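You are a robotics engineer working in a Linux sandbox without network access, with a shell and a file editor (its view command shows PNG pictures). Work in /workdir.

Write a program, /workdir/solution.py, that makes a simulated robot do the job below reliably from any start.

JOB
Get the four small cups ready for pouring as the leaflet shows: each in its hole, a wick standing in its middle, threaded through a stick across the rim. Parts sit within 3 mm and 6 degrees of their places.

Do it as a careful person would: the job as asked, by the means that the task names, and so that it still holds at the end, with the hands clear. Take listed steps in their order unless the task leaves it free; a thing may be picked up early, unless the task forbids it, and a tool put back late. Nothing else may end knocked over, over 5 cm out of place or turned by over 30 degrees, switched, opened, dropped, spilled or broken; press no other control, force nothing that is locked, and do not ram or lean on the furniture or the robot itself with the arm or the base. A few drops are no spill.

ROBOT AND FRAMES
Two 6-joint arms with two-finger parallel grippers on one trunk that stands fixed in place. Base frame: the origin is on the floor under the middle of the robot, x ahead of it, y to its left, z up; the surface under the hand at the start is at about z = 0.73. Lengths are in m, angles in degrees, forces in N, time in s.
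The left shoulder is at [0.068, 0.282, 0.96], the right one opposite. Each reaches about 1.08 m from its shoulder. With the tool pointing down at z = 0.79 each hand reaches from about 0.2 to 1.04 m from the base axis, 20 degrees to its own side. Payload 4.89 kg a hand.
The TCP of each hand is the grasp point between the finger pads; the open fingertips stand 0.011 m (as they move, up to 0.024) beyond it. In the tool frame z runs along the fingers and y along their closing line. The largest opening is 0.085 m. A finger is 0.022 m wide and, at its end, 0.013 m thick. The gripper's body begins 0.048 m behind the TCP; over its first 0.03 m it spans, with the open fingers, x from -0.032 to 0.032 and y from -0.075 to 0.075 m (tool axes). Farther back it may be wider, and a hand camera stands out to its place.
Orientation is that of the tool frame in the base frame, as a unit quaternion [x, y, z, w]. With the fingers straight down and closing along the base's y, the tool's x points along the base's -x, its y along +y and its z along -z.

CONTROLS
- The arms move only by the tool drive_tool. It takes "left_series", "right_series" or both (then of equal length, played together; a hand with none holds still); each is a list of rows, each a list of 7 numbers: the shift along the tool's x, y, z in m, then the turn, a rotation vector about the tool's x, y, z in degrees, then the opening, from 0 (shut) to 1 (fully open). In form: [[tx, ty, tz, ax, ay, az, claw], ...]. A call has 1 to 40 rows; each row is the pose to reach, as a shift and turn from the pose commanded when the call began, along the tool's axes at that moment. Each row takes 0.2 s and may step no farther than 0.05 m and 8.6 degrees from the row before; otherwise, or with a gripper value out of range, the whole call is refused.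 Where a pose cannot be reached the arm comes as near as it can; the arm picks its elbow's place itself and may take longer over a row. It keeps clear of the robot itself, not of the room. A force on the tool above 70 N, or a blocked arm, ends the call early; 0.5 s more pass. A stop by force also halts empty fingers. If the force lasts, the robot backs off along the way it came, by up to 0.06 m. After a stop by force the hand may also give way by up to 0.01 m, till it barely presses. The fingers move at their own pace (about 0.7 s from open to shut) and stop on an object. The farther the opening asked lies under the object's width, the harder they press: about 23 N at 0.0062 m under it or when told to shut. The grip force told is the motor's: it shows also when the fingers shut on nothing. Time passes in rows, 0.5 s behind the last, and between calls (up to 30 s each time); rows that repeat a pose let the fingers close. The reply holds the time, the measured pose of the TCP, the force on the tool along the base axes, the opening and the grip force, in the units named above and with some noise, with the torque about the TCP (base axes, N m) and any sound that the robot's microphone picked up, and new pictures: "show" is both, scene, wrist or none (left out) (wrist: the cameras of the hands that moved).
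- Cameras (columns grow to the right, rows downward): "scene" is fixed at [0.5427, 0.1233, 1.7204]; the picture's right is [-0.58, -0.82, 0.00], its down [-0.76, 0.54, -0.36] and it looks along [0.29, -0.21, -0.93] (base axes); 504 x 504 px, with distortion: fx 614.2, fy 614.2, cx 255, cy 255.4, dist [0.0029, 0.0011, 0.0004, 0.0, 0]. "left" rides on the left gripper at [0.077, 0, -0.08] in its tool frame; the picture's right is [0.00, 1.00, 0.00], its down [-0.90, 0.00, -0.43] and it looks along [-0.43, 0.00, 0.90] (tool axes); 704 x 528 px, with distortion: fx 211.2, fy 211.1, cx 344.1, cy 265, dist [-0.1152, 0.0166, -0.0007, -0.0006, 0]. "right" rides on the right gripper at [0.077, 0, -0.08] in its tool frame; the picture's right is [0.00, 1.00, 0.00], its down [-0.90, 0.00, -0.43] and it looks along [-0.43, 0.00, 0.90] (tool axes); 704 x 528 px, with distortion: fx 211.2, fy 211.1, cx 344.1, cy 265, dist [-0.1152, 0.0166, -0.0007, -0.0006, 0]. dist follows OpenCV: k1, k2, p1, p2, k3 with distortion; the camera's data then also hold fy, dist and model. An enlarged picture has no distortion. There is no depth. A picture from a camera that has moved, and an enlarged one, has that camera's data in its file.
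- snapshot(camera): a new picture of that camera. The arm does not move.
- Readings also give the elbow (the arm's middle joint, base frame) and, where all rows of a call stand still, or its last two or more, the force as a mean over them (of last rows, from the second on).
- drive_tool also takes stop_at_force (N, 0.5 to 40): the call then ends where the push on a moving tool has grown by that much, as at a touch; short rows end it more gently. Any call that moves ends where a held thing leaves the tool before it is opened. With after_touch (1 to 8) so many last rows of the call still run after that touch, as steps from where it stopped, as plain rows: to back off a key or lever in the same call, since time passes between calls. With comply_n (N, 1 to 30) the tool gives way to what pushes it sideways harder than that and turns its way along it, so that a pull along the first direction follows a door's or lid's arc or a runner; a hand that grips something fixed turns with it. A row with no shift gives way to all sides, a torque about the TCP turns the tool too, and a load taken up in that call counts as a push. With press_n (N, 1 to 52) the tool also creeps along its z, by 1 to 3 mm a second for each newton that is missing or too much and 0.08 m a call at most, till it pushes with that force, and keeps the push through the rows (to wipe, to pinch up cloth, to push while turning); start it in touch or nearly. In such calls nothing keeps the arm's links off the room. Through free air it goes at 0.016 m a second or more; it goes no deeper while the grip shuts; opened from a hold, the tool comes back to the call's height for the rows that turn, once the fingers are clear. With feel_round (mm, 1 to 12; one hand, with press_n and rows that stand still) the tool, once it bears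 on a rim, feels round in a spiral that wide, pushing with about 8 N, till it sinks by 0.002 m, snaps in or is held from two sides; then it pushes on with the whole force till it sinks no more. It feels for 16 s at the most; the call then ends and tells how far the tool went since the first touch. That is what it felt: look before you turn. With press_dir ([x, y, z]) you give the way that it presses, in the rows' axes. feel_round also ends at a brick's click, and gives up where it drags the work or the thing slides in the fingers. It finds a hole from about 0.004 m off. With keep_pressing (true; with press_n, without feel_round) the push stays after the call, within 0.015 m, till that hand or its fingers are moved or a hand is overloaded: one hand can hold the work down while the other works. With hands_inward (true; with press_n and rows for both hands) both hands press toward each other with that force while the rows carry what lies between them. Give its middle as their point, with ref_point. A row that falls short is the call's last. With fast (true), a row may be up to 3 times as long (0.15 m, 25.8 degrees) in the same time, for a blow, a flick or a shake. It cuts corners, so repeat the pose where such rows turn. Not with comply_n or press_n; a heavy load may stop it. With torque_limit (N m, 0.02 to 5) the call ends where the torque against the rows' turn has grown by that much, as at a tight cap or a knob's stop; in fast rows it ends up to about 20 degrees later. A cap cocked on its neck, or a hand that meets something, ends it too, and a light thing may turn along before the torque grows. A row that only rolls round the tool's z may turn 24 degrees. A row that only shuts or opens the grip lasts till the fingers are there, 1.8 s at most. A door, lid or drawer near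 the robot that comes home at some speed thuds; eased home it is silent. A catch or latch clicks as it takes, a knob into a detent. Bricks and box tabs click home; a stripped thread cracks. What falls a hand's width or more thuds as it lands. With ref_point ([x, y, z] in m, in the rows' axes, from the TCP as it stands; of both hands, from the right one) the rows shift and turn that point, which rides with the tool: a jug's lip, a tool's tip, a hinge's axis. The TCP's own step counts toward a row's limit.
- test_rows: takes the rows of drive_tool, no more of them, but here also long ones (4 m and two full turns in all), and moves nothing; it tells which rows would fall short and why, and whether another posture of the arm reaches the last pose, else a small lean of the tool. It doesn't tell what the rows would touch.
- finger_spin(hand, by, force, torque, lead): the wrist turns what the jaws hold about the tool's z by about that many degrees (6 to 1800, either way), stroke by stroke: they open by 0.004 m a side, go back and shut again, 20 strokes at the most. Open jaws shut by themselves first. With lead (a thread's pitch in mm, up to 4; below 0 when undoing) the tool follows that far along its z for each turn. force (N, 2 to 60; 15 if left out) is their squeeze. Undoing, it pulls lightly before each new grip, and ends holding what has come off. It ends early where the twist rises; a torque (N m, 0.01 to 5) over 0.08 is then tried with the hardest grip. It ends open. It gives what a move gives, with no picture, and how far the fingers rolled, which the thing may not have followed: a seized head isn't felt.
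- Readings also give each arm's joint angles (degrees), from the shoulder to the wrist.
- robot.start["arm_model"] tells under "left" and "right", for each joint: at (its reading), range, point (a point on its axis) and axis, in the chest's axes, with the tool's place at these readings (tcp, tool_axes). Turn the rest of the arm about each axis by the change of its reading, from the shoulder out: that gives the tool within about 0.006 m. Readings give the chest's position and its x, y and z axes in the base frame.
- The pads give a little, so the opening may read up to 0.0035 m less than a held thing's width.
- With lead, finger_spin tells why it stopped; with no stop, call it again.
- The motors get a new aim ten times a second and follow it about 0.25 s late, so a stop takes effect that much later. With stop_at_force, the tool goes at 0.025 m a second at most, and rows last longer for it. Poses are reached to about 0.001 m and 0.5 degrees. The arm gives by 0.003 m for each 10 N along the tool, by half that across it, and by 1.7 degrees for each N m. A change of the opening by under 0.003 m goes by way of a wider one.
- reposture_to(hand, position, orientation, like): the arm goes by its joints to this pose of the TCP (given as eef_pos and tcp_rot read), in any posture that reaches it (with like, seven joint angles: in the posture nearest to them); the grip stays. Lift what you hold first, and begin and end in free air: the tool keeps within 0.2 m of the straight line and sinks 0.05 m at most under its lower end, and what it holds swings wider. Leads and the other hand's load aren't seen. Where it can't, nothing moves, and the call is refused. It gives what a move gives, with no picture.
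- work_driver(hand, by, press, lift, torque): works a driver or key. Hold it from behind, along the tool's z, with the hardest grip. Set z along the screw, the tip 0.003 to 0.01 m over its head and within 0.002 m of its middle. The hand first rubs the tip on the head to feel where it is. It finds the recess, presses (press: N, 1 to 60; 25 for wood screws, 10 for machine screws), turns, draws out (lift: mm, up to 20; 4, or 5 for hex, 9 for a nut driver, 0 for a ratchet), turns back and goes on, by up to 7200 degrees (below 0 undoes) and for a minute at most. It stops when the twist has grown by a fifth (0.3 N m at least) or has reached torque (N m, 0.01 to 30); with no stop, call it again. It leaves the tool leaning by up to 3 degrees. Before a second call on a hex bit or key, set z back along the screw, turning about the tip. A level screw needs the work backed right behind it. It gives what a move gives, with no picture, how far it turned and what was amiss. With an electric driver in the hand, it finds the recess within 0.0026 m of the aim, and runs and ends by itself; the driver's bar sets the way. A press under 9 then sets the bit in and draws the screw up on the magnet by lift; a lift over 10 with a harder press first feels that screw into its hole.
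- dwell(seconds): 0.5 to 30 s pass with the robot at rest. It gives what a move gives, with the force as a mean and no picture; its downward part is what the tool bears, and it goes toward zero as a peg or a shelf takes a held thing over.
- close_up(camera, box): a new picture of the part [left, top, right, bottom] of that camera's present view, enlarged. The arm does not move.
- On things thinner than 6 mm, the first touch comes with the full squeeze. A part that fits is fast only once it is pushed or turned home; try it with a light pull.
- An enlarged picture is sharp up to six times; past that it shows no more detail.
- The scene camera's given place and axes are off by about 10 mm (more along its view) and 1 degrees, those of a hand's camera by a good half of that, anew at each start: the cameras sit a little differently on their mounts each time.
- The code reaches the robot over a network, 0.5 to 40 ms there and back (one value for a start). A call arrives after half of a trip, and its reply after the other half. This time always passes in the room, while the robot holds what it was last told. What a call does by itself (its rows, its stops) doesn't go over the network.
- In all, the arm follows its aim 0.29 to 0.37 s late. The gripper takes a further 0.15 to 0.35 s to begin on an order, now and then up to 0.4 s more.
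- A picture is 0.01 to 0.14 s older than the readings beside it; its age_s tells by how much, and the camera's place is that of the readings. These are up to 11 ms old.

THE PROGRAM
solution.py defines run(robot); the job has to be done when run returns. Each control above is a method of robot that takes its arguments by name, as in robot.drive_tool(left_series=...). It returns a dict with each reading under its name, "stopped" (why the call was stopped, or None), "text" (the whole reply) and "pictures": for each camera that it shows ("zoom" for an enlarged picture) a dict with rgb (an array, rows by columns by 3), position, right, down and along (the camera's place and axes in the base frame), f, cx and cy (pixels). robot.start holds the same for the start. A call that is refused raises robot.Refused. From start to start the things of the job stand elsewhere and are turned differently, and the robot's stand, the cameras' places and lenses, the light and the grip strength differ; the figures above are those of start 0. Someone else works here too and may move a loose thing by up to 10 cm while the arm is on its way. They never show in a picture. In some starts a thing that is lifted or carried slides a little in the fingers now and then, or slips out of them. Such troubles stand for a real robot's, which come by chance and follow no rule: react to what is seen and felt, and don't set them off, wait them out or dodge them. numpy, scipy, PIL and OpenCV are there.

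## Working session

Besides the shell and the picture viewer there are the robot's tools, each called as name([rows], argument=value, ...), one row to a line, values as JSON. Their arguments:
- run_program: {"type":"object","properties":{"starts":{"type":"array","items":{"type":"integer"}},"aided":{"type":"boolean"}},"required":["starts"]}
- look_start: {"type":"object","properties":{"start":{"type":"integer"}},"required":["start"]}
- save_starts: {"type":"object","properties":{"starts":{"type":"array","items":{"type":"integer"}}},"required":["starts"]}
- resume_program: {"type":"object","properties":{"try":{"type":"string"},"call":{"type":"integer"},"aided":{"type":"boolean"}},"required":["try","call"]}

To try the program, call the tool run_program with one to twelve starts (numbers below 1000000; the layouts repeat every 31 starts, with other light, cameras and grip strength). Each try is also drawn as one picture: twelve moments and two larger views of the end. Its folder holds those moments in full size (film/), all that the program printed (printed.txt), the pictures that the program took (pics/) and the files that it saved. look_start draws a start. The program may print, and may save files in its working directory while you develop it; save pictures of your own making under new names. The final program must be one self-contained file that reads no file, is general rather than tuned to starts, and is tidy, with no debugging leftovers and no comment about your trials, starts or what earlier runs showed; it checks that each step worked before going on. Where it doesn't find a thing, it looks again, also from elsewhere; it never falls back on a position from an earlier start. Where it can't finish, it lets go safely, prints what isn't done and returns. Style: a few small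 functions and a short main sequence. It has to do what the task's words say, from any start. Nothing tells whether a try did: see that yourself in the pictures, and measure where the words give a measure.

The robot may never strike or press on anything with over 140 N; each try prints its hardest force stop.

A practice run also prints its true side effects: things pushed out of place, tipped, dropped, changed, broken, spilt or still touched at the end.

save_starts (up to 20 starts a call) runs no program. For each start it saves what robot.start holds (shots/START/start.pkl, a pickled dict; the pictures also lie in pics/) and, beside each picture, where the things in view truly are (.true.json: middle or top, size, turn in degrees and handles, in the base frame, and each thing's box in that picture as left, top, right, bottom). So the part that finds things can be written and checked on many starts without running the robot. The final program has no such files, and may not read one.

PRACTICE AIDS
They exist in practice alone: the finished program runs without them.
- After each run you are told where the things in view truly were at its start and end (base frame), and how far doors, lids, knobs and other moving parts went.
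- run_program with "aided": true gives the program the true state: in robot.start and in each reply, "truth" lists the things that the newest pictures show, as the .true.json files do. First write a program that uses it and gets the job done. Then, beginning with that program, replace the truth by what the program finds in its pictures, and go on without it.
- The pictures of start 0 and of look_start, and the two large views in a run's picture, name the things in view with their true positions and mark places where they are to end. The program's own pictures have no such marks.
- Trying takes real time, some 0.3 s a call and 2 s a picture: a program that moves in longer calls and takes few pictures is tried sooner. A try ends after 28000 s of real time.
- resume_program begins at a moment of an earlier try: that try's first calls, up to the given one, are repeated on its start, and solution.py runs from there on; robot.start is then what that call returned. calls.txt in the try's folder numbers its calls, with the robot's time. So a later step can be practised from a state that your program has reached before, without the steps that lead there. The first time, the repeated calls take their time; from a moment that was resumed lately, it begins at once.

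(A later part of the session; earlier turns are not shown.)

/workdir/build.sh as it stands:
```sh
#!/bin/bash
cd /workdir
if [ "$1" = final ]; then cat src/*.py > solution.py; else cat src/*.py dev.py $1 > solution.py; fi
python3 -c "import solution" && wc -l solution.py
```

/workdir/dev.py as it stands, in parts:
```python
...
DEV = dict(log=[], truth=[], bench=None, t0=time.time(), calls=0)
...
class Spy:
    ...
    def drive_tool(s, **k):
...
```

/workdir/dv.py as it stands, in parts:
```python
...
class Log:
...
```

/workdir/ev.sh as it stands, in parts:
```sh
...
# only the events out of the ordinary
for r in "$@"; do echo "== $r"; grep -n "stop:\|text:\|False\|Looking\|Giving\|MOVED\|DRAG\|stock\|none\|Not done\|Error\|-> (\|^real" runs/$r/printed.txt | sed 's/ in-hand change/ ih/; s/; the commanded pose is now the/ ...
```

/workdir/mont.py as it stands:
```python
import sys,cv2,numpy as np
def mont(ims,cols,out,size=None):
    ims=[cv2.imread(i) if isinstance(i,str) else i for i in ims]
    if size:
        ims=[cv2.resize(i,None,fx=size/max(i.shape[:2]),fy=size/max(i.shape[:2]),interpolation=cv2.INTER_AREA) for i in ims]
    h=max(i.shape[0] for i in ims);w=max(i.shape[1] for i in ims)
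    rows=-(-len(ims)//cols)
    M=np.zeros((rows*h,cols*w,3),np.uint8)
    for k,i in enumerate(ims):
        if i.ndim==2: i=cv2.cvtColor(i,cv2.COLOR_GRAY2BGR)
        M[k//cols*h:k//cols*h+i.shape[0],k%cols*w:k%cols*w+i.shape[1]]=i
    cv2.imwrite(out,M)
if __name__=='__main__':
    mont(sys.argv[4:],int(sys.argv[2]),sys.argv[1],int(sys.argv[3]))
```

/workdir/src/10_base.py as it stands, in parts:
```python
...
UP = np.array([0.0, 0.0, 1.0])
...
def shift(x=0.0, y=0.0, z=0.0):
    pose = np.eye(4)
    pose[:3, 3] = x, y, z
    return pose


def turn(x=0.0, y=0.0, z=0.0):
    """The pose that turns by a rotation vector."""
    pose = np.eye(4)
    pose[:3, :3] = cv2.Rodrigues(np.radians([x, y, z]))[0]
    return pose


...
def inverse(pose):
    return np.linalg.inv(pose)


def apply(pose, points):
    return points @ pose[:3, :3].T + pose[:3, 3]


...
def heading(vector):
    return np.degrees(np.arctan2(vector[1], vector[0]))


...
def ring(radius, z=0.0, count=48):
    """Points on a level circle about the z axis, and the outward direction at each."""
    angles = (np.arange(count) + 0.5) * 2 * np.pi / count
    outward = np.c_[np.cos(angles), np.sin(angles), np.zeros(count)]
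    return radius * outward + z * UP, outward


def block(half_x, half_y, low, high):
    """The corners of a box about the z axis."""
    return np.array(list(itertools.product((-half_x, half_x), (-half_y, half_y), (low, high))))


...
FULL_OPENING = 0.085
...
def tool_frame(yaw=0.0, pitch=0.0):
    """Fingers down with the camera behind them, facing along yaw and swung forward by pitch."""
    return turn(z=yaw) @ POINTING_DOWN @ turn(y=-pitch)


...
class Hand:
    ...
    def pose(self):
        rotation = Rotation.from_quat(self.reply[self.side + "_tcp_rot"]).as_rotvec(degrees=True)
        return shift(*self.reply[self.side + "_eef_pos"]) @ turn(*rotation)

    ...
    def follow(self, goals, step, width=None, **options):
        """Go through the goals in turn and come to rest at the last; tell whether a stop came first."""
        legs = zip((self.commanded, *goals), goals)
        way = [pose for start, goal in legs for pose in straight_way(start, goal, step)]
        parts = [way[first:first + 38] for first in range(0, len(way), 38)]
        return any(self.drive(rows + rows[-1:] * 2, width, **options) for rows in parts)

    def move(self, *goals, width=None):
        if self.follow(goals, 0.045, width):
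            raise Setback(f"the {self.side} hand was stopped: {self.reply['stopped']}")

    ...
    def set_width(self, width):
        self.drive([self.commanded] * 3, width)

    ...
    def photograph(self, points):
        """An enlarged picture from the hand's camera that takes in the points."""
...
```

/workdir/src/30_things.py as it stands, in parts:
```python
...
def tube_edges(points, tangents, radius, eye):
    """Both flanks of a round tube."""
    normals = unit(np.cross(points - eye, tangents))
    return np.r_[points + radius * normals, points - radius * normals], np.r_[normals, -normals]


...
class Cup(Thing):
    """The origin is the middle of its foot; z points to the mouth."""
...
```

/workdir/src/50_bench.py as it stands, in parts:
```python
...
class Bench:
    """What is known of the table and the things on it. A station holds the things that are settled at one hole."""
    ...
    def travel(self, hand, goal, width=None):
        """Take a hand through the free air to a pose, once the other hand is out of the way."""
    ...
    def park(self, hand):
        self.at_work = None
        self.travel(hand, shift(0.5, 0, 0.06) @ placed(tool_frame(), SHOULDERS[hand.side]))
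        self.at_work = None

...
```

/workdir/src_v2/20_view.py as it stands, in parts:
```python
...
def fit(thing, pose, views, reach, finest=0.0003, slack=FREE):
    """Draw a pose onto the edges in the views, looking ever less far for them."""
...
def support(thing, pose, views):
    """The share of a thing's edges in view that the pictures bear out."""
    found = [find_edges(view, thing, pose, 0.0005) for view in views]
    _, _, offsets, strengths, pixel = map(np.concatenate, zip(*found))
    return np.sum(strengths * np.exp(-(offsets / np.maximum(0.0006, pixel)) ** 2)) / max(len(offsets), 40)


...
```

```bash
cd /workdir && grep -h -A3 "row 3 .*left the tool" runs/013*/printed.txt | sed 's/ in-hand change/ ih/; s/; the commanded pose is now the//; s/stopped in row/row/' | cut -c1-150; grep -h "picked w5" runs/013*/printed.txt | cut -c12-22 | tr '\n' ';'; echo; sed -n '36,40p;60,70p' runs/013_start4/printed.txt | cut -c1-150; sed -n '118,130p' runs/013_start4/calls.txt | cut -c1-260; ls runs/013_start4 runs/013_start4/film
```

```text
      stop: row 3 (left hand): the held thing left the tool  [844.4 118.8 800.3] [-0.6, 0.3, 0.8]
    picked w55.2 f0.8 vs plan [-0.6  0.  -1. ]
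    see held green cup [40] True 0.68 (847.8 117.0 853.6 y-15.0 t1.2) err [ 2.3 -0.6 -1.4] true y39.0 t0 ih [-3.6  0.3  3.2] [ 0.3 -1.3  0. ] w55.2
    see held green cup [41] True 0.70 (735.5 37.3 778.2 y-30.1 t0.3) err [ 1.7 -0.8 -1.8] true y24.0 t1 ih [ 0.1  0.  -0. ] [0.  0.1 0.1] w55.2
--
      stop: row 3 (right hand): the held thing left the tool [ 917.9 -235.7  791. ] [1.1, 0.5, 0.1]
    picked w55.0 f1.2 vs plan [-0.2  0.3 -1. ]
    see held blue cup [46] True 0.70 (921.3 -234.4 855.3 y15.0 t1.0) err [ 1.8  0.6 -1.7] true y23.0 t0 ih [-2.7  0.7  1.4] [ 0.2 -1.1 -0.1] w55.0
    see held blue cup [47] True 0.67 (736.6 -145.5 778.0 y30.0 t0.3) err [ 0.7  1.4 -1. ] true y38.0 t1 ih [ 0.2  0.  -0.3] [-0.1 -0.1 -0.1] w55.0
--
      stop: row 3 (left hand): the held thing left the tool  [894.4 119.1 802. ] [0.1, -0.1, 0.2]
      stop: row 5 (left hand): the held thing left the tool  [894.4 118.7 824.7] [0.5, 0.5, 0.7]
Looking again: the left hand was stopped: row 5 (left hand): the held thing left the tool measured one.
  stock 43s views 57 call 154
--
      stop: row 3 (right hand): the held thing left the tool [ 894.7 -129.   801.3] [-0.7, -0.5, -0.2]
    picked w55.7 f0.5 vs plan [-0.1 -0.   0.1]
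    see held blue cup [118] True 0.70 (898.1 -127.2 855.1 y15.0 t1.1) err [ 2.5  0.7 -1.9] true y80.0 t0 ih [-3.   0.1  2.1] [ 0.2 -1.2  0. ] w55.7
    see held blue cup [119] True 0.71 (787.1 -46.8 777.6 y30.0 t0.4) err [ 2.3  1.3 -1.4] true y95.0 t1 ih [ 0.2  0.  -0.2] [0.1 0.2 0. ] w55.7
--
      stop: row 3 (left hand): the held thing left the tool  [895.2  37.2 801.2] [0.1, -0.4, 1.3]
    picked w55.4 f0.4 vs plan [-0.1  0.1 -0. ]
    see held yellow cup [125] True 0.69 (897.3 34.3 856.0 y-30.0 t1.0) err [ 2.1 -1.2 -1. ] true y121.0 t1 ih [-2.2 -0.9  1.2] [ 0.6 -0.9 -0.1] w55.4
    see held yellow cup [126] True 0.70 (787.2 -129.6 777.9 y-30.1 t0.3) err [ 2.  -1.6 -1.1] true y121.0 t1 ih [ 0.   0.1 -0. ] [-0.2 -0.1  0.1] w55.
--
      stop: row 3 (right hand): the held thing left the tool [ 704.8 -175.7  759.2] [-0.1, 0.7, 0.1]
    picked w11.2 f0.0 vs plan [0.4 0.  2.7]
    see held stick [301] True 0.40 (711.3 -203.8 846.2 y94.1 t18.6) err [  6.3 -13.8 114.2] true y-83.0 t0 ih [18.  -4.5  8. ] [ -0.5 -18.6   2.2] w11
Giving up: the stick is not in the fingers as it was.
w55.3 f1.1 ;w55.2 f0.8 ;w55.4 f0.7 ;w54.9 f0.7 ;w55.7 f0.5 ;w55.7 f1.5 ;w55.0 f1.2 ;w55.5 f1.3 ;w55.7 f1.2 ;w54.6 f0.5 ;w55.7 f0.5 ;w55.4 f0.4 ;w54.8 f1.0 ;w55.1 f1.3 ;w54.9 f1.6 ;w54.6 f1.9 ;w54.6 f2.0 ;
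  stock 43s views 57 call 154
     orange cup (895.0 -46.5 739.4 y-0.0 t0.1) err [-0.  -0.6  0.4] true y0.0 t0
     green cup (894.2 119.0 739.5 y-0.0 t0.3) err [-0.7 -0.1  0.5] true y45.0 t0
     blue cup (895.7 -129.6 739.4 y0.0 t0.3) err [ 0.6 -0.6  0.4] true y80.0 t0
     yellow cup (894.8 36.8 739.4 y-0.0 t0.3) err [-0.1 -0.3  0.4] true y120.0 t0
  plan 0s c1.0 right orange cup -> 0 grip [ 0.  0. 62.] open 73 yaw/lean 30 10 -> 30 10 call 226
    see  orange cup [103] True 0.79 (894.6 -46.4 739.2 y-0.0 t0.0) err [-0.4 -0.4  0.2] true y0.0 t0
    picked w55.7 f1.2 vs plan [ 0.3 -0.1  0.5]
    see held orange cup [104] True 0.65 (896.7 -44.3 855.8 y30.0 t0.8) err [ 1.6  1.2 -1.2] true y1.0 t0 in-hand change [-2.2  1.   1.2] [-0.7 -0.6  0
    see held orange cup [105] True 0.69 (788.7 118.9 776.3 y30.0 t0.6) err [ 2.4  1.8 -1.7] true y1.0 t1 in-hand change [-1.2 -0.4  0.9] [ 0.  -0.5  0
    see  holder [105] True 0.64 (787.3 -5.0 767.2 y0.3 t0.0) err [0.3 0.  0.2] true y-90.0 t0
    release at [ 0.1  0.1 -3.2] no touch call 240
    see  holder [106, 107] True 0.61 (786.6 -5.2 767.2 y-0.1 t0.0) err [-0.4 -0.2  0.2] true y-90.0 t0
    see  orange cup [106, 107] True 0.69 (785.7 119.0 747.3 y30.0 t0.0) err [-0.3  0.   0.3] true y2.0 t0
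  => orange cup 0 True [-1.  -0.3] new
    see  green cup [108, 109] True 0.79 (894.5 118.6 739.8 y-0.0 t0.2) err [-0.7 -0.5  0.8] true y45.0 t0
118 217.5 s drive_tool
119 221.0 s drive_tool
120 221.0 s close_up
121 223.4 s drive_tool
122 225.2 s drive_tool
123 227.8 s drive_tool
124 229.2 s drive_tool
125 231.9 s drive_tool
126 233.1 s drive_tool
127 234.4 s drive_tool
128 236.0 s drive_tool
129 237.5 s drive_tool
130 239.8 s drive_tool
runs/013_start4:
calls.txt
film
film.png
log.pkl
pics
printed.txt
solution.py

runs/013_start4/film:
00_0s.png
01_39s.png
02_66s.png
03_141s.png
04_238s.png
05_321s.png
06_477s.png
07_591s.png
08_816s.png
09_1122s.png
10_1243s.png
11_1452s.png
```

```bash
cd /workdir && cat > x_cup.py <<'E'

def _run(robot):
    bench = Bench(robot)
    L, R = bench.hands
    bench.holder.pose = shift(0.737, 0, 0.767)
    bench.park(R)
    def cups():
        return [t for t in DEV['now'] if 'paper cup' in t['name']]
    bench.travel(L, shift(0.72, 0, 0.95) @ tool_frame())
    L.photograph(np.array([[0.85, 0, 0.77]]) + block(0.1, 0.2, 0, 0))
    todo = sorted([c for c in cups() if c['tilt'] == 0], key=lambda c: -c['centre'][1])
    def ramp(hand, w0, w1, n):
        rows = [[0, 0, 0.00005 * (i % 2), 0, 0, 0, float(w / FULL_OPENING)] for i, w in enumerate(np.r_[np.linspace(w0, w1, n), w1, w1])]
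        t = hand.reply['clock']
        hand.reply = robot.drive_tool(**{hand.side + '_series': rows}); hand.asked_width = w1
        print('      ramp took %.1f' % (hand.reply['clock'] - t))
    for k, c in enumerate(todo):
        p = np.array(c['centre'])
        hand = L if p[1] > 0 else R
        F = lambda: 'w%.1f f%.2f' % (hand.width * 1000, hand.reply[hand.side + '_gripper_force'])
        for W, n in [[(0.055, 16), (0.054, 16), (0.053, 20)], [(0.054, 8), (0.052, 24), (0.050, 30)], [(0.054, 16), (0.054, 16), (0.054, 1)], [(0.055, 5), (0.053, 10), (0.052, 1)]][k]:
            tool = shift(*p + [0, 0, 0.031]) @ tool_frame(-30 * hand.sign, 8)
            bench.travel(hand, shift(z=0.07) @ tool, 0.073)
            hand.move(shift(z=0.02) @ tool, tool)
            if n > 1:
                hand.set_width(0.062); ramp(hand, 0.062, W, n)
            else:
                hand.set_width(W)
            s = F()
            for _ in range(2): hand.set_width(W); s += ' | ' + F()
            print(k, c['yaw'], W, n, s)
            hand.follow([shift(z=0.06) @ tool], 0.01)
            def rel():
                v = hand.photograph(apply(hand.pose, block(0.04, 0.04, 0, 0.06)))
                t = min(cups(), key=lambda t: np.linalg.norm(np.subtract(t['centre'], hand.pose[:3, 3])))
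                print('    view', v.index, 'rel', apply(inverse(hand.pose), np.array(t['centre'])) * 1000, 'tilt', t['tilt'], F())
                return np.array(t['centre'])
            rel()
            hand.follow([tool], 0.01)
            hand.set_width(0.073)
            hand.move(shift(z=0.05) @ tool)
            p = rel()
    bench.park(hand)
E
./build.sh x_cup.py
```

```text
1637 solution.py
```

run_program(starts=[22,53], aided=true)

```text
start 22: the program ran to its end; ended at 270 s after 147 calls; force stops 0; side effects: none; picture: runs/014_start22/film.png
truly, at the start (base frame, m): small paper cup middle [0.845, -0.046, 0.77], turned 0.0 degrees; long wick middle [0.72, 0.245, 0.784], turned 0.0 degrees; drilled craft stick middle [0.672, -0.24, 0.739], turned 162.0 degrees; small paper cup middle [0.845, 0.12, 0.77], turned 40.0 degrees; long wick middle [0.763, 0.197, 0.784], turned 0.0 degrees; drilled craft stick middle [0.913, -0.34, 0.737], turned -22.0 degrees; small paper cup middle [0.845, -0.129, 0.77], turned 80.0 degrees; long wick middle [0.806, 0.245, 0.784], turned 0.0 degrees; drilled craft stick middle [0.789, -0.351, 0.737], turned 78.0 degrees; small paper cup middle [0.845, 0.037, 0.77], turned 120.0 degrees; long wick middle [0.849, 0.197, 0.784], turned 0.0 degrees; drilled craft stick middle [0.927, -0.177, 0.732], turned -95.0 degrees; polka dot cup holder middle [0.737, -0.005, 0.753], turned -90.0 degrees
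truly, at the end (base frame, m): small paper cup middle [0.845, -0.046, 0.77], turned 4.0 degrees; long wick middle [0.72, 0.245, 0.784], turned 0.0 degrees; drilled craft stick middle [0.672, -0.24, 0.739], turned 162.0 degrees; small paper cup middle [0.847, 0.119, 0.77], turned 44.0 degrees; long wick middle [0.763, 0.197, 0.784], turned 0.0 degrees; drilled craft stick middle [0.913, -0.341, 0.737], turned -22.0 degrees; small paper cup middle [0.844, -0.128, 0.77], turned 81.0 degrees; long wick middle [0.806, 0.245, 0.784], turned 0.0 degrees; drilled craft stick middle [0.789, -0.351, 0.737], turned 78.0 degrees; small paper cup middle [0.843, 0.038, 0.77], turned 124.0 degrees; long wick middle [0.849, 0.197, 0.784], turned 0.0 degrees; drilled craft stick middle [0.927, -0.177, 0.732], turned -95.0 degrees
 stop: stopped in row 22 (left hand): the held thing left the tool; the commanded pose is now the [847.3 120.2 801.1] [-0.3, -0.4, 0.0]
      ramp took 6.7
0 40.0 0.053 20 w53.9 f1.50 | w53.2 f0.90 | w53.2 f2.00
    view 5 rel [ 4.3  0.2 30.6] tilt 0 w53.2 f1.50
    view 6 rel [11.1 -0.2 81.3] tilt 0 w73.5 f0.10
      ramp took 3.4
1 120.0 0.054 8 w54.2 f1.40 | w54.2 f1.30 | w54.2 f1.00
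    view 7 rel [ 4.3  0.2 30.9] tilt 0 w54.2 f1.40
    view 8 rel [12.6  0.  79. ] tilt 0 w73.0 f0.10
      ramp took 8.4
1 120.0 0.052 24 w52.8 f2.20 | w52.8 f1.80 | w52.8 f2.00
    view 9 rel [ 5.5 -0.2 30.8] tilt 0 w52.8 f1.80
    view 10 rel [13.1  0.7 79.1] tilt 0 w73.6 f0.10
      ramp took 10.1
1 120.0 0.05 30 w51.0 f3.20 | w51.0 f3.50 | w51.0 f2.90
    view 11 rel [ 4.3  0.2 30.9] tilt 0 w51.0 f3.20
    view 12 rel [11.   0.7 78.7] tilt 0 w73.4 f0.00
      ramp took 5.6
2 0.0 0.054 16 w55.1 f0.90 | w55.1 f0.50 | w55.1 f1.00
    view 13 rel [ 4.3 -0.5 29.4] tilt 0 w55.1 f1.00
    view 14 rel [13.6 -1.3 80.1] tilt 0 w73.2 f0.20
      stop: stopped in row 18 (right hand): the held thing left the tool; the commanded pose is now th [844.8 -46.7 801.6] [0.0, -0.1, 0.0]
      ramp took 6.7
2 0.0 0.054 16 w56.4 f8.00 | w54.4 f1.00 | w54.4 f1.00
    view 15 rel [ 5.  -0.  30.4] tilt 0 w54.4 f0.90
    view 16 rel [12.  -1.4 79.4] tilt 0 w73.2 f0.10
2 0.0 0.054 1 w54.4 f0.60 | w54.4 f1.20 | w54.4 f0.70
    view 17 rel [ 3.7 -0.4 30.3] tilt 1 w54.4 f0.70
      stop: stopped in row 8 (right hand): the held thing left the tool; the commanded pose is now the [844.7 -46.7 801. ] [-0.8, -0.1, 0.9]
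    view 18 rel [ 9.6  0.8 81.1] tilt 0 w73.5 f0.00
      stop: stopped in row 7 (right hand): the held thing left the tool; the commanded pose is now the [ 844.9 -128.6  800.5] [0.1, 0.0, -0.2]
      ramp took 3.7
3 80.0 0.055 5 w55.6 f0.60 | w55.3 f1.00 | w55.3 f0.80
    view 19 rel [ 4.9  0.1 29.9] tilt 0 w55.6 f1.00
    view 20 rel [10.3 -0.5 81.4] tilt 0 w73.0 f0.10
      stop: stopped in row 12 (right hand): the held thing left the tool; the commanded pose is now th [ 845.  -129.   799.2] [1.0, 0.1, 0.6]
      ramp took 4.1
3 80.0 0.053 10 w53.7 f2.10 | w53.3 f0.80 | w53.3 f0.80
    view 21 rel [ 4.7  0.8 28.2] tilt 0 w53.3 f1.20
    view 22 rel [12.7  2.2 80.9] tilt 0 w73.1 f0.20
3 80.0 0.052 1 w52.6 f1.50 | w52.6 f1.60 | w52.6 f2.00
    view 23 rel [ 4.   0.3 30.3] tilt 1 w52.6 f1.10
    view 24 rel [10.2  2.2 80.6] tilt 0 w73.7 f0.10
real 371 cpu 4 clock 270 calls 147 pictures 25

start 53: the program ran to its end; ended at 261 s after 147 calls; force stops 0; side effects: none; picture: runs/014_start53/film.png
truly, at the start (base frame, m): small paper cup middle [0.845, -0.046, 0.77], turned 0.0 degrees; long wick middle [0.72, 0.245, 0.784], turned 0.0 degrees; drilled craft stick middle [0.672, -0.24, 0.739], turned 162.0 degrees; small paper cup middle [0.845, 0.12, 0.77], turned 40.0 degrees; long wick middle [0.763, 0.197, 0.784], turned 0.0 degrees; drilled craft stick middle [0.913, -0.34, 0.737], turned -22.0 degrees; small paper cup middle [0.845, -0.129, 0.77], turned 80.0 degrees; long wick middle [0.806, 0.245, 0.784], turned 0.0 degrees; drilled craft stick middle [0.789, -0.351, 0.737], turned 78.0 degrees; small paper cup middle [0.845, 0.037, 0.77], turned 120.0 degrees; long wick middle [0.849, 0.197, 0.784], turned 0.0 degrees; drilled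 craft stick middle [0.927, -0.177, 0.732], turned -95.0 degrees; polka dot cup holder middle [0.737, -0.005, 0.753], turned -90.0 degrees
truly, at the end (base frame, m): small paper cup middle [0.844, -0.049, 0.77], turned 4.0 degrees; long wick middle [0.72, 0.245, 0.784], turned 0.0 degrees; drilled craft stick middle [0.672, -0.24, 0.739], turned 162.0 degrees; small paper cup middle [0.845, 0.119, 0.77], turned 47.0 degrees; long wick middle [0.763, 0.197, 0.784], turned 0.0 degrees; drilled craft stick middle [0.913, -0.341, 0.737], turned -22.0 degrees; small paper cup middle [0.846, -0.127, 0.77], turned 81.0 degrees; long wick middle [0.806, 0.245, 0.784], turned 0.0 degrees; drilled craft stick middle [0.789, -0.351, 0.737], turned 78.0 degrees; small paper cup middle [0.846, 0.037, 0.77], turned 124.0 degrees; long wick middle [0.849, 0.197, 0.784], turned 0.0 degrees; drilled craft stick middle [0.927, -0.177, 0.732], turned -95.0 degrees
 hand): the held thing left the tool; the commanded pose is now the [845.5 119.9 801.1] [0.2, -0.4, 1.8]
      ramp took 5.6
0 40.0 0.054 16 w56.1 f4.90 | w55.0 f1.00 | w55.0 f1.70
    view 3 rel [ 3.9 -0.5 30.1] tilt 1 w55.0 f0.90
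    view 4 rel [11.5 -0.7 80.4] tilt 0 w73.4 f0.10
      ramp took 8.5
0 40.0 0.053 20 w53.6 f0.80 | w53.6 f1.20 | w53.6 f1.40
    view 5 rel [ 2.8  0.5 29.5] tilt 0 w53.6 f1.30
    view 6 rel [10.2  0.3 80.8] tilt 0 w73.0 f0.00
      ramp took 3.0
1 120.0 0.054 8 w54.1 f2.10 | w54.1 f1.40 | w54.1 f1.50
    view 7 rel [ 3.8 -0.1 30.9] tilt 0 w54.1 f1.00
      stop: stopped in row 8 (left hand): the held thing left the tool; the commanded pose is now the  [845.1  36.  801.1] [0.0, -0.1, 0.5]
    view 8 rel [10.  -0.5 81.7] tilt 0 w73.2 f0.10
      stop: stopped in row 26 (left hand): the held thing left the tool; the commanded pose is now the [845.5  36.  799.9] [0.0, -0.6, 0.3]
      ramp took 9.5
1 120.0 0.052 24 w52.9 f1.50 | w52.9 f2.00 | w52.9 f1.20
    view 9 rel [ 4.6 -0.3 29.1] tilt 0 w52.9 f1.50
    view 10 rel [11.5  0.6 79.2] tilt 0 w73.3 f0.00
      ramp took 12.0
1 120.0 0.05 30 w50.4 f2.70 | w50.4 f2.60 | w50.4 f2.60
    view 11 rel [ 2.2  0.4 30.4] tilt 0 w50.4 f2.70
    view 12 rel [10.7 -0.5 80.3] tilt 0 w73.4 f0.00
      stop: stopped in row 18 (right hand): the held thing left the tool; the commanded pose is now th [846.1 -45.1 800.2] [0.5, 0.5, 1.3]
      ramp took 6.0
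2 0.0 0.054 16 w54.4 f1.30 | w54.4 f1.20 | w54.4 f0.90
    view 13 rel [ 6.4  0.2 29.7] tilt 0 w54.4 f0.90
    view 14 rel [14.9 -0.6 80.4] tilt 0 w73.7 f0.00
      ramp took 6.8
2 0.0 0.054 16 w53.6 f1.50 | w53.6 f1.10 | w53.6 f1.90
    view 15 rel [ 4.4 -1.2 30.3] tilt 1 w53.6 f0.70
    view 16 rel [10.2 -0.7 80.6] tilt 0 w73.8 f0.10
2 0.0 0.054 1 w53.7 f1.50 | w53.7 f1.30 | w53.7 f2.00
    view 17 rel [ 4.2  0.1 30.9] tilt 0 w53.0 f0.90
    view 18 rel [10.8  0.2 80.1] tilt 0 w73.2 f0.10
      ramp took 2.2
3 80.0 0.055 5 w55.0 f0.80 | w55.0 f0.40 | w55.0 f0.90
    view 19 rel [ 4.5  0.2 29.3] tilt 1 w55.0 f1.10
    view 20 rel [11.7  0.9 79.5] tilt 0 w73.6 f0.00
      ramp took 3.8
3 80.0 0.053 10 w53.4 f1.80 | w53.4 f1.50 | w53.4 f1.40
    view 21 rel [ 3.7  0.3 31.4] tilt 0 w53.4 f1.30
    view 22 rel [10.8  0.3 79.7] tilt 0 w73.7 f0.20
3 80.0 0.052 1 w51.0 f3.70 | w51.0 f3.70 | w51.0 f3.80
    view 23 rel [ 3.9 -0.4 32. ] tilt 0 w51.0 f2.20
    view 24 rel [10.3 -1.5 78.8] tilt 0 w72.7 f0.10
real 360 cpu 4 clock 261 calls 147 pictures 25
```

```bash
cd /workdir && head -12 runs/014_start22/printed.txt | cut -c1-150; cat > t14.py <<'E'
from dv import *
class Oval(Cup):
    a=b=1.0
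    def edges(s,eye):
        points, outward = ring(s.rim_radius, s.height - s.bead)
        p,n=tube_edges(points, np.cross(UP, outward), s.bead, eye)
        return p*[s.a,s.b,1],n
for run in sys.argv[1:]:
    L=Log(run)
    for k in range(1,25):
        v=L[k];t=min([t for t in v.e['truth'] if 'paper cup' in t['name']],key=lambda t:np.linalg.norm(t['centre']-v.tool[:3,3]))
        P=shift(*t['centre'])@turn(z=heading(-v.tool[:3,0]))@shift(z=-0.031)
        c=Oval('blue');P=fit(c,P,[v],0.008,slack=(.02,.02,.02,.005,.005,1e-5))
        best=[]
        for d in np.arange(-0.1,0.041,0.01):
            c.a,c.b=1-d*0.5,1+d;Q=fit(c,P,[v],0.002,slack=(.02,.02,.02,.005,.005,1e-5));best.append((support(c,Q,[v]),d))
        print(k,'held' if k%2 else 'free','%.2f d=%.2f'%max(best),end=' | ' if k%2 else '\n')
E
python3 t14.py 014_start22 014_start53; python3 dv.py 014_start22 4 480 6 11 12 16 18 22 23 24
```

```text
      ramp took 5.1
0 40.0 0.055 16 w55.1 f1.40 | w55.1 f0.60 | w55.1 f0.80
    view 1 rel [ 3.8  0.1 30.3] tilt 1 w55.1 f0.70
    view 2 rel [12.  -0.5 80.7] tilt 0 w73.3 f0.00
      stop: stopped in row 18 (left hand): the held thing left the tool; the commanded pose is now the [845.6 119.5 801.2] [-0.2, -0.1, -0.2]
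      ramp took 6.2
0 40.0 0.054 16 w55.3 f1.00 | w54.4 f0.70 | w54.4 f1.10
    view 3 rel [ 2.7  0.6 31. ] tilt 1 w54.4 f0.90
    view 4 rel [10.2  0.1 79.9] tilt 0 w73.0 f0.20
      stop: stopped in row 22 (left hand): the held thing left the tool; the commanded pose is now the [847.3 120.2 801.1] [-0.3, -0.4, 0.0]
      ramp took 6.7
0 40.0 0.053 20 w53.9 f1.50 | w53.2 f0.90 | w53.2 f2.00
1 held 0.66 d=-0.07 | 2 free 0.77 d=-0.00
3 held 0.66 d=-0.06 | 4 free 0.76 d=-0.01
5 held 0.66 d=-0.06 | 6 free 0.76 d=-0.01
7 held 0.71 d=-0.08 | 8 free 0.75 d=-0.00
9 held 0.70 d=-0.09 | 10 free 0.75 d=-0.00
11 held 0.73 d=-0.09 | 12 free 0.76 d=-0.00
13 held 0.74 d=-0.06 | 14 free 0.68 d=-0.00
15 held 0.68 d=-0.07 | 16 free 0.73 d=-0.01
17 held 0.69 d=-0.06 | 18 free 0.72 d=-0.01
19 held 0.70 d=-0.03 | 20 free 0.72 d=-0.01
21 held 0.68 d=-0.07 | 22 free 0.71 d=-0.02
23 held 0.67 d=-0.08 | 24 free 0.72 d=-0.02
1 held 0.55 d=-0.10 | 2 free 0.81 d=-0.00
3 held 0.56 d=-0.10 | 4 free 0.80 d=-0.01
5 held 0.54 d=-0.00 | 6 free 0.79 d=-0.01
7 held 0.60 d=-0.09 | 8 free 0.80 d=-0.00
9 held 0.49 d=-0.10 | 10 free 0.79 d=-0.01
11 held 0.52 d=0.03 | 12 free 0.79 d=-0.01
13 held 0.75 d=-0.04 | 14 free 0.69 d=-0.01
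15 held 0.75 d=-0.02 | 16 free 0.72 d=-0.01
17 held 0.77 d=-0.05 | 18 free 0.72 d=-0.01
19 held 0.72 d=-0.05 | 20 free 0.75 d=-0.01
21 held 0.74 d=-0.06 | 22 free 0.75 d=-0.01
23 held 0.73 d=-0.10 | 24 free 0.75 d=-0.01
```

View /workdir/v/a.png

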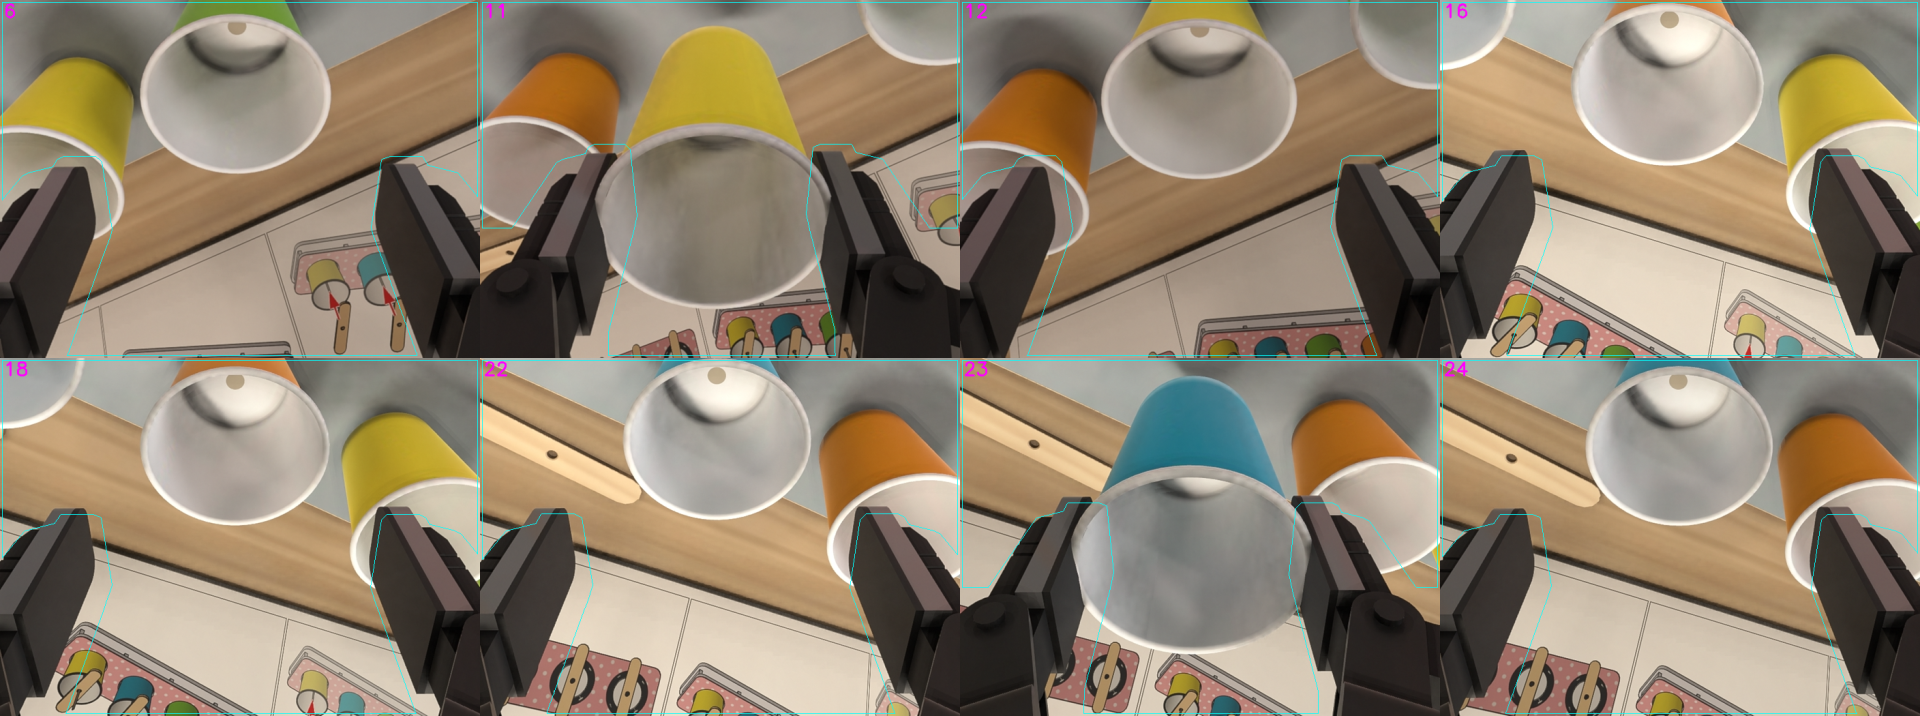

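```bash
cd /workdir && cat > t15.py <<'E'
from dv import *
class Oval(Cup):
    a=b=0.0;lin=0
    def edges(s,eye):
        p,n=Cup.edges(s,eye)
        f=(p[:,2:]/s.height)**s.lin if s.lin else 1
        return p*(1+f*np.array([s.a,s.b,0])),n
H=[]
for run in sys.argv[1:]:
    L=Log(run)
    for k,e in enumerate(L.L):
        if 0.05<e['width']<0.0565 and e.get('fits') and e['fits'][0][0]=='Cup':
            v=L[k];P=e['fits'][0][1]
            t=min([t for t in v.e['truth'] if 'paper cup' in t['name']],key=lambda t:np.linalg.norm(t['centre']-v.tool[:3,3]))
            H.append((v,P,np.array(t['centre']),e['width']))
print(len(H))
for lin,a,b in [(0,0,0),(0,0,-.035),(0,0,-.06),(1,0,-.06),(1,0,-.09),(1,.03,-.06),(1,.045,-.06),(1,.06,-.06),(1,.03,-.045),(0,.03,-.045),(0,.02,-.03)]:
    c=Oval('blue');c.a,c.b,c.lin=a,b,lin;E=[];S=[]
    for v,P,t,w in H:
        Q=fit(c,P,[v],0.003,slack=c.held_slack);S.append(support(c,Q,[v]));E.append((apply(Q,0.031*UP)-t)@v.tool[:3,:3]*1000)
    print(lin,a,b,'%.3f'%np.mean(S),np.mean(E,0),np.std(E,0))
E
python3 t15.py 013_start2 013_start3 013_start4 013_start5
```

```text
36
0 0 0 0.657 [-2.7   0.46  0.89] [2.68 0.49 3.68]
0 0 -0.035 0.719 [-1.28  0.4  -0.39] [2.64 0.47 3.56]
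0 0 -0.06 0.732 [-0.15  0.32 -1.78] [2.58 0.39 3.52]
1 0 -0.06 0.698 [-1.49  0.38 -0.69] [2.32 0.45 3.82]
1 0 -0.09 0.651 [-0.62  0.32 -1.96] [1.85 0.44 4.57]
1 0.03 -0.06 0.682 [-1.69  0.35 -0.51] [2.01 0.43 4.88]
1 0.045 -0.06 0.677 [-1.88  0.35 -0.26] [2.   0.43 4.98]
1 0.06 -0.06 0.666 [-2.07  0.39  0.04] [2.29 0.45 4.19]
1 0.03 -0.045 0.700 [-2.15  0.34  0.2 ] [2.1  0.44 4.61]
0 0.03 -0.045 0.733 [-1.43  0.32 -0.55] [2.28 0.4  4.57]
0 0.02 -0.03 0.732 [-1.84  0.36  0.11] [2.48 0.44 4.18]
```

```bash
cd /workdir && sed -i 's/^for lin,a,b in .*/for lin,a,b in [(0,0,0),(0,0,-.04),(0,0,-.05),(0,0,-.06),(0,.02,-.04),(0,.02,-.05),(0,.035,-.04),(0,.035,-.05),(0,.05,-.05),(0.3,.03,-.055)]:/; s/np.mean(E,0),np.std(E,0)/np.median(E,0),np.percentile(abs(E-np.median(E,0)),80,axis=0)/' t15.py && python3 t15.py 013_start2 013_start3 013_start4 013_start5
```

```text
36
0 0 0 0.657 [-1.94  0.4   1.46] [0.75 0.64 1.08]
0 0 -0.04 0.724 [-0.41  0.39  0.07] [0.73 0.49 1.29]
0 0 -0.05 0.738 [-0.02  0.4  -0.43] [0.69 0.49 1.34]
0 0 -0.06 0.732 [ 0.35  0.36 -1.11] [0.76 0.47 1.42]
0 0.02 -0.04 0.738 [-0.91  0.39  0.59] [0.68 0.5  1.31]
0 0.02 -0.05 0.733 [-0.59  0.39 -0.14] [0.76 0.45 1.45]
0 0.035 -0.04 0.734 [-1.37  0.37  0.71] [0.81 0.46 1.58]
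0 0.035 -0.05 0.715 [-0.71  0.37 -0.06] [0.94 0.47 1.69]
0 0.05 -0.05 0.692 [-1.06  0.36  0.27] [0.92 0.5  1.54]
0.3 0.03 -0.055 0.694 [-0.78  0.34  0.07] [0.82 0.47 1.71]
```

```bash
cd /workdir && python3 dv.py 013_start4 2 640 300 299; cp v/a.png v/b.png; python3 dv.py 013_start5 2 640 56 55; python3 -c "
import cv2,numpy as np
a,b=cv2.imread('v/b.png'),cv2.imread('v/a.png');cv2.imwrite('v/a.png',np.vstack([a,b]))"; sed -n '36,42p;62,70p' runs/013_start5/printed.txt | cut -c1-170; sed -n 2,5p runs/013_start4/printed.txt
```

```text
  plan 0s c1.0 left green cup -> 1 grip [ 0.  0. 62.] open 73 yaw/lean -30 0 -> -30 0 call 97
    see  green cup [38] True 0.75 (845.3 70.0 739.2 y-0.0 t0.0) err [0.3 0.  0.2] true y40.0 t0
    picked w55.1 f1.3 vs plan [-0.5 -0.2  0.4]
    see held green cup [39] True 0.65 (867.1 60.0 865.8 y-30.0 t21.6) err [10.1 -5.5  7.6] true y41.0 t0 in-hand change [-23.    0.9  -9.9] [ -0.4 -21.7  -0.1] w55.1
      text: left hand out of reach, approached as far as the arm can: row 5 (row 5: joint 3 at its end (1 is at the shoulder); short by 0.005 m and 1.0 degrees)
    see held green cup [40] True 0.67 (714.3 0.6 773.5 y-30.1 t20.6) err [ 0.9  0.4 -3.5] true y42.0 t21 in-hand change [20.2 -0.8 12.5] [ 0.6 20.8  0.1] w55.1
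    see  holder [40] True 0.55 (737.4 -54.5 767.2 y0.0 t0.0) err [0.4 0.5 0.2] true y-90.0 t0
    see  yellow cup [52, 53] True 0.79 (845.0 -13.3 739.5 y0.0 t0.3) err [-0.1  0.7  0.5] true y120.0 t0
  plan 0s c0.7 right yellow cup -> 3 grip [ 0.  0. 62.] open 73 yaw/lean 30 0 -> 30 0 call 161
    see  yellow cup [54] True 0.74 (845.0 -13.1 739.2 y0.0 t0.0) err [-0.   0.9  0.2] true y120.0 t0
    picked w54.6 f1.9 vs plan [ 0.6 -0.3 -0.4]
    see held yellow cup [55] True 0.57 (873.1 6.5 880.7 y30.1 t37.5) err [14.1  8.4 16.3] true y120.0 t2 in-hand change [-34.7   1.8 -23.8] [ -1.4 -37.4  -0.7] w54.6
    see held yellow cup [56] True 0.62 (701.7 -200.6 775.7 y30.1 t35.6) err [ 0.3  1.5 -4.1] true y119.0 t37 in-hand change [31.4  0.1 25.5] [ 0.6 35.7 -0.4] w54.6
    see  holder [56] False 0.39 (737.0 -54.7 767.2 y-0.0 t0.0) err [-0.   0.3  0.2] true y-90.0 t0
Looking again: the holder is not where it was.
    release at [-120.1 -123.6  -19.1] touch call 181
  cal left (786.9 -5.0 767.4 y0.1 t0.0) 0.64 [-1.2 -1.3  6.5] [-0.  -0.4 -0.1]
  cal right (786.8 -5.0 767.2 y0.1 t0.0) 0.61 [ 2.  -6.7 -1.3] [-0.5 -0.1 -0.1]
  level Board 0.53 (835.1 -20.1 739.2 y0.0 t0.0)
  level Leaflet 0.67 (1023.1 10.6 733.2 y-2.6 t0.0)
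```

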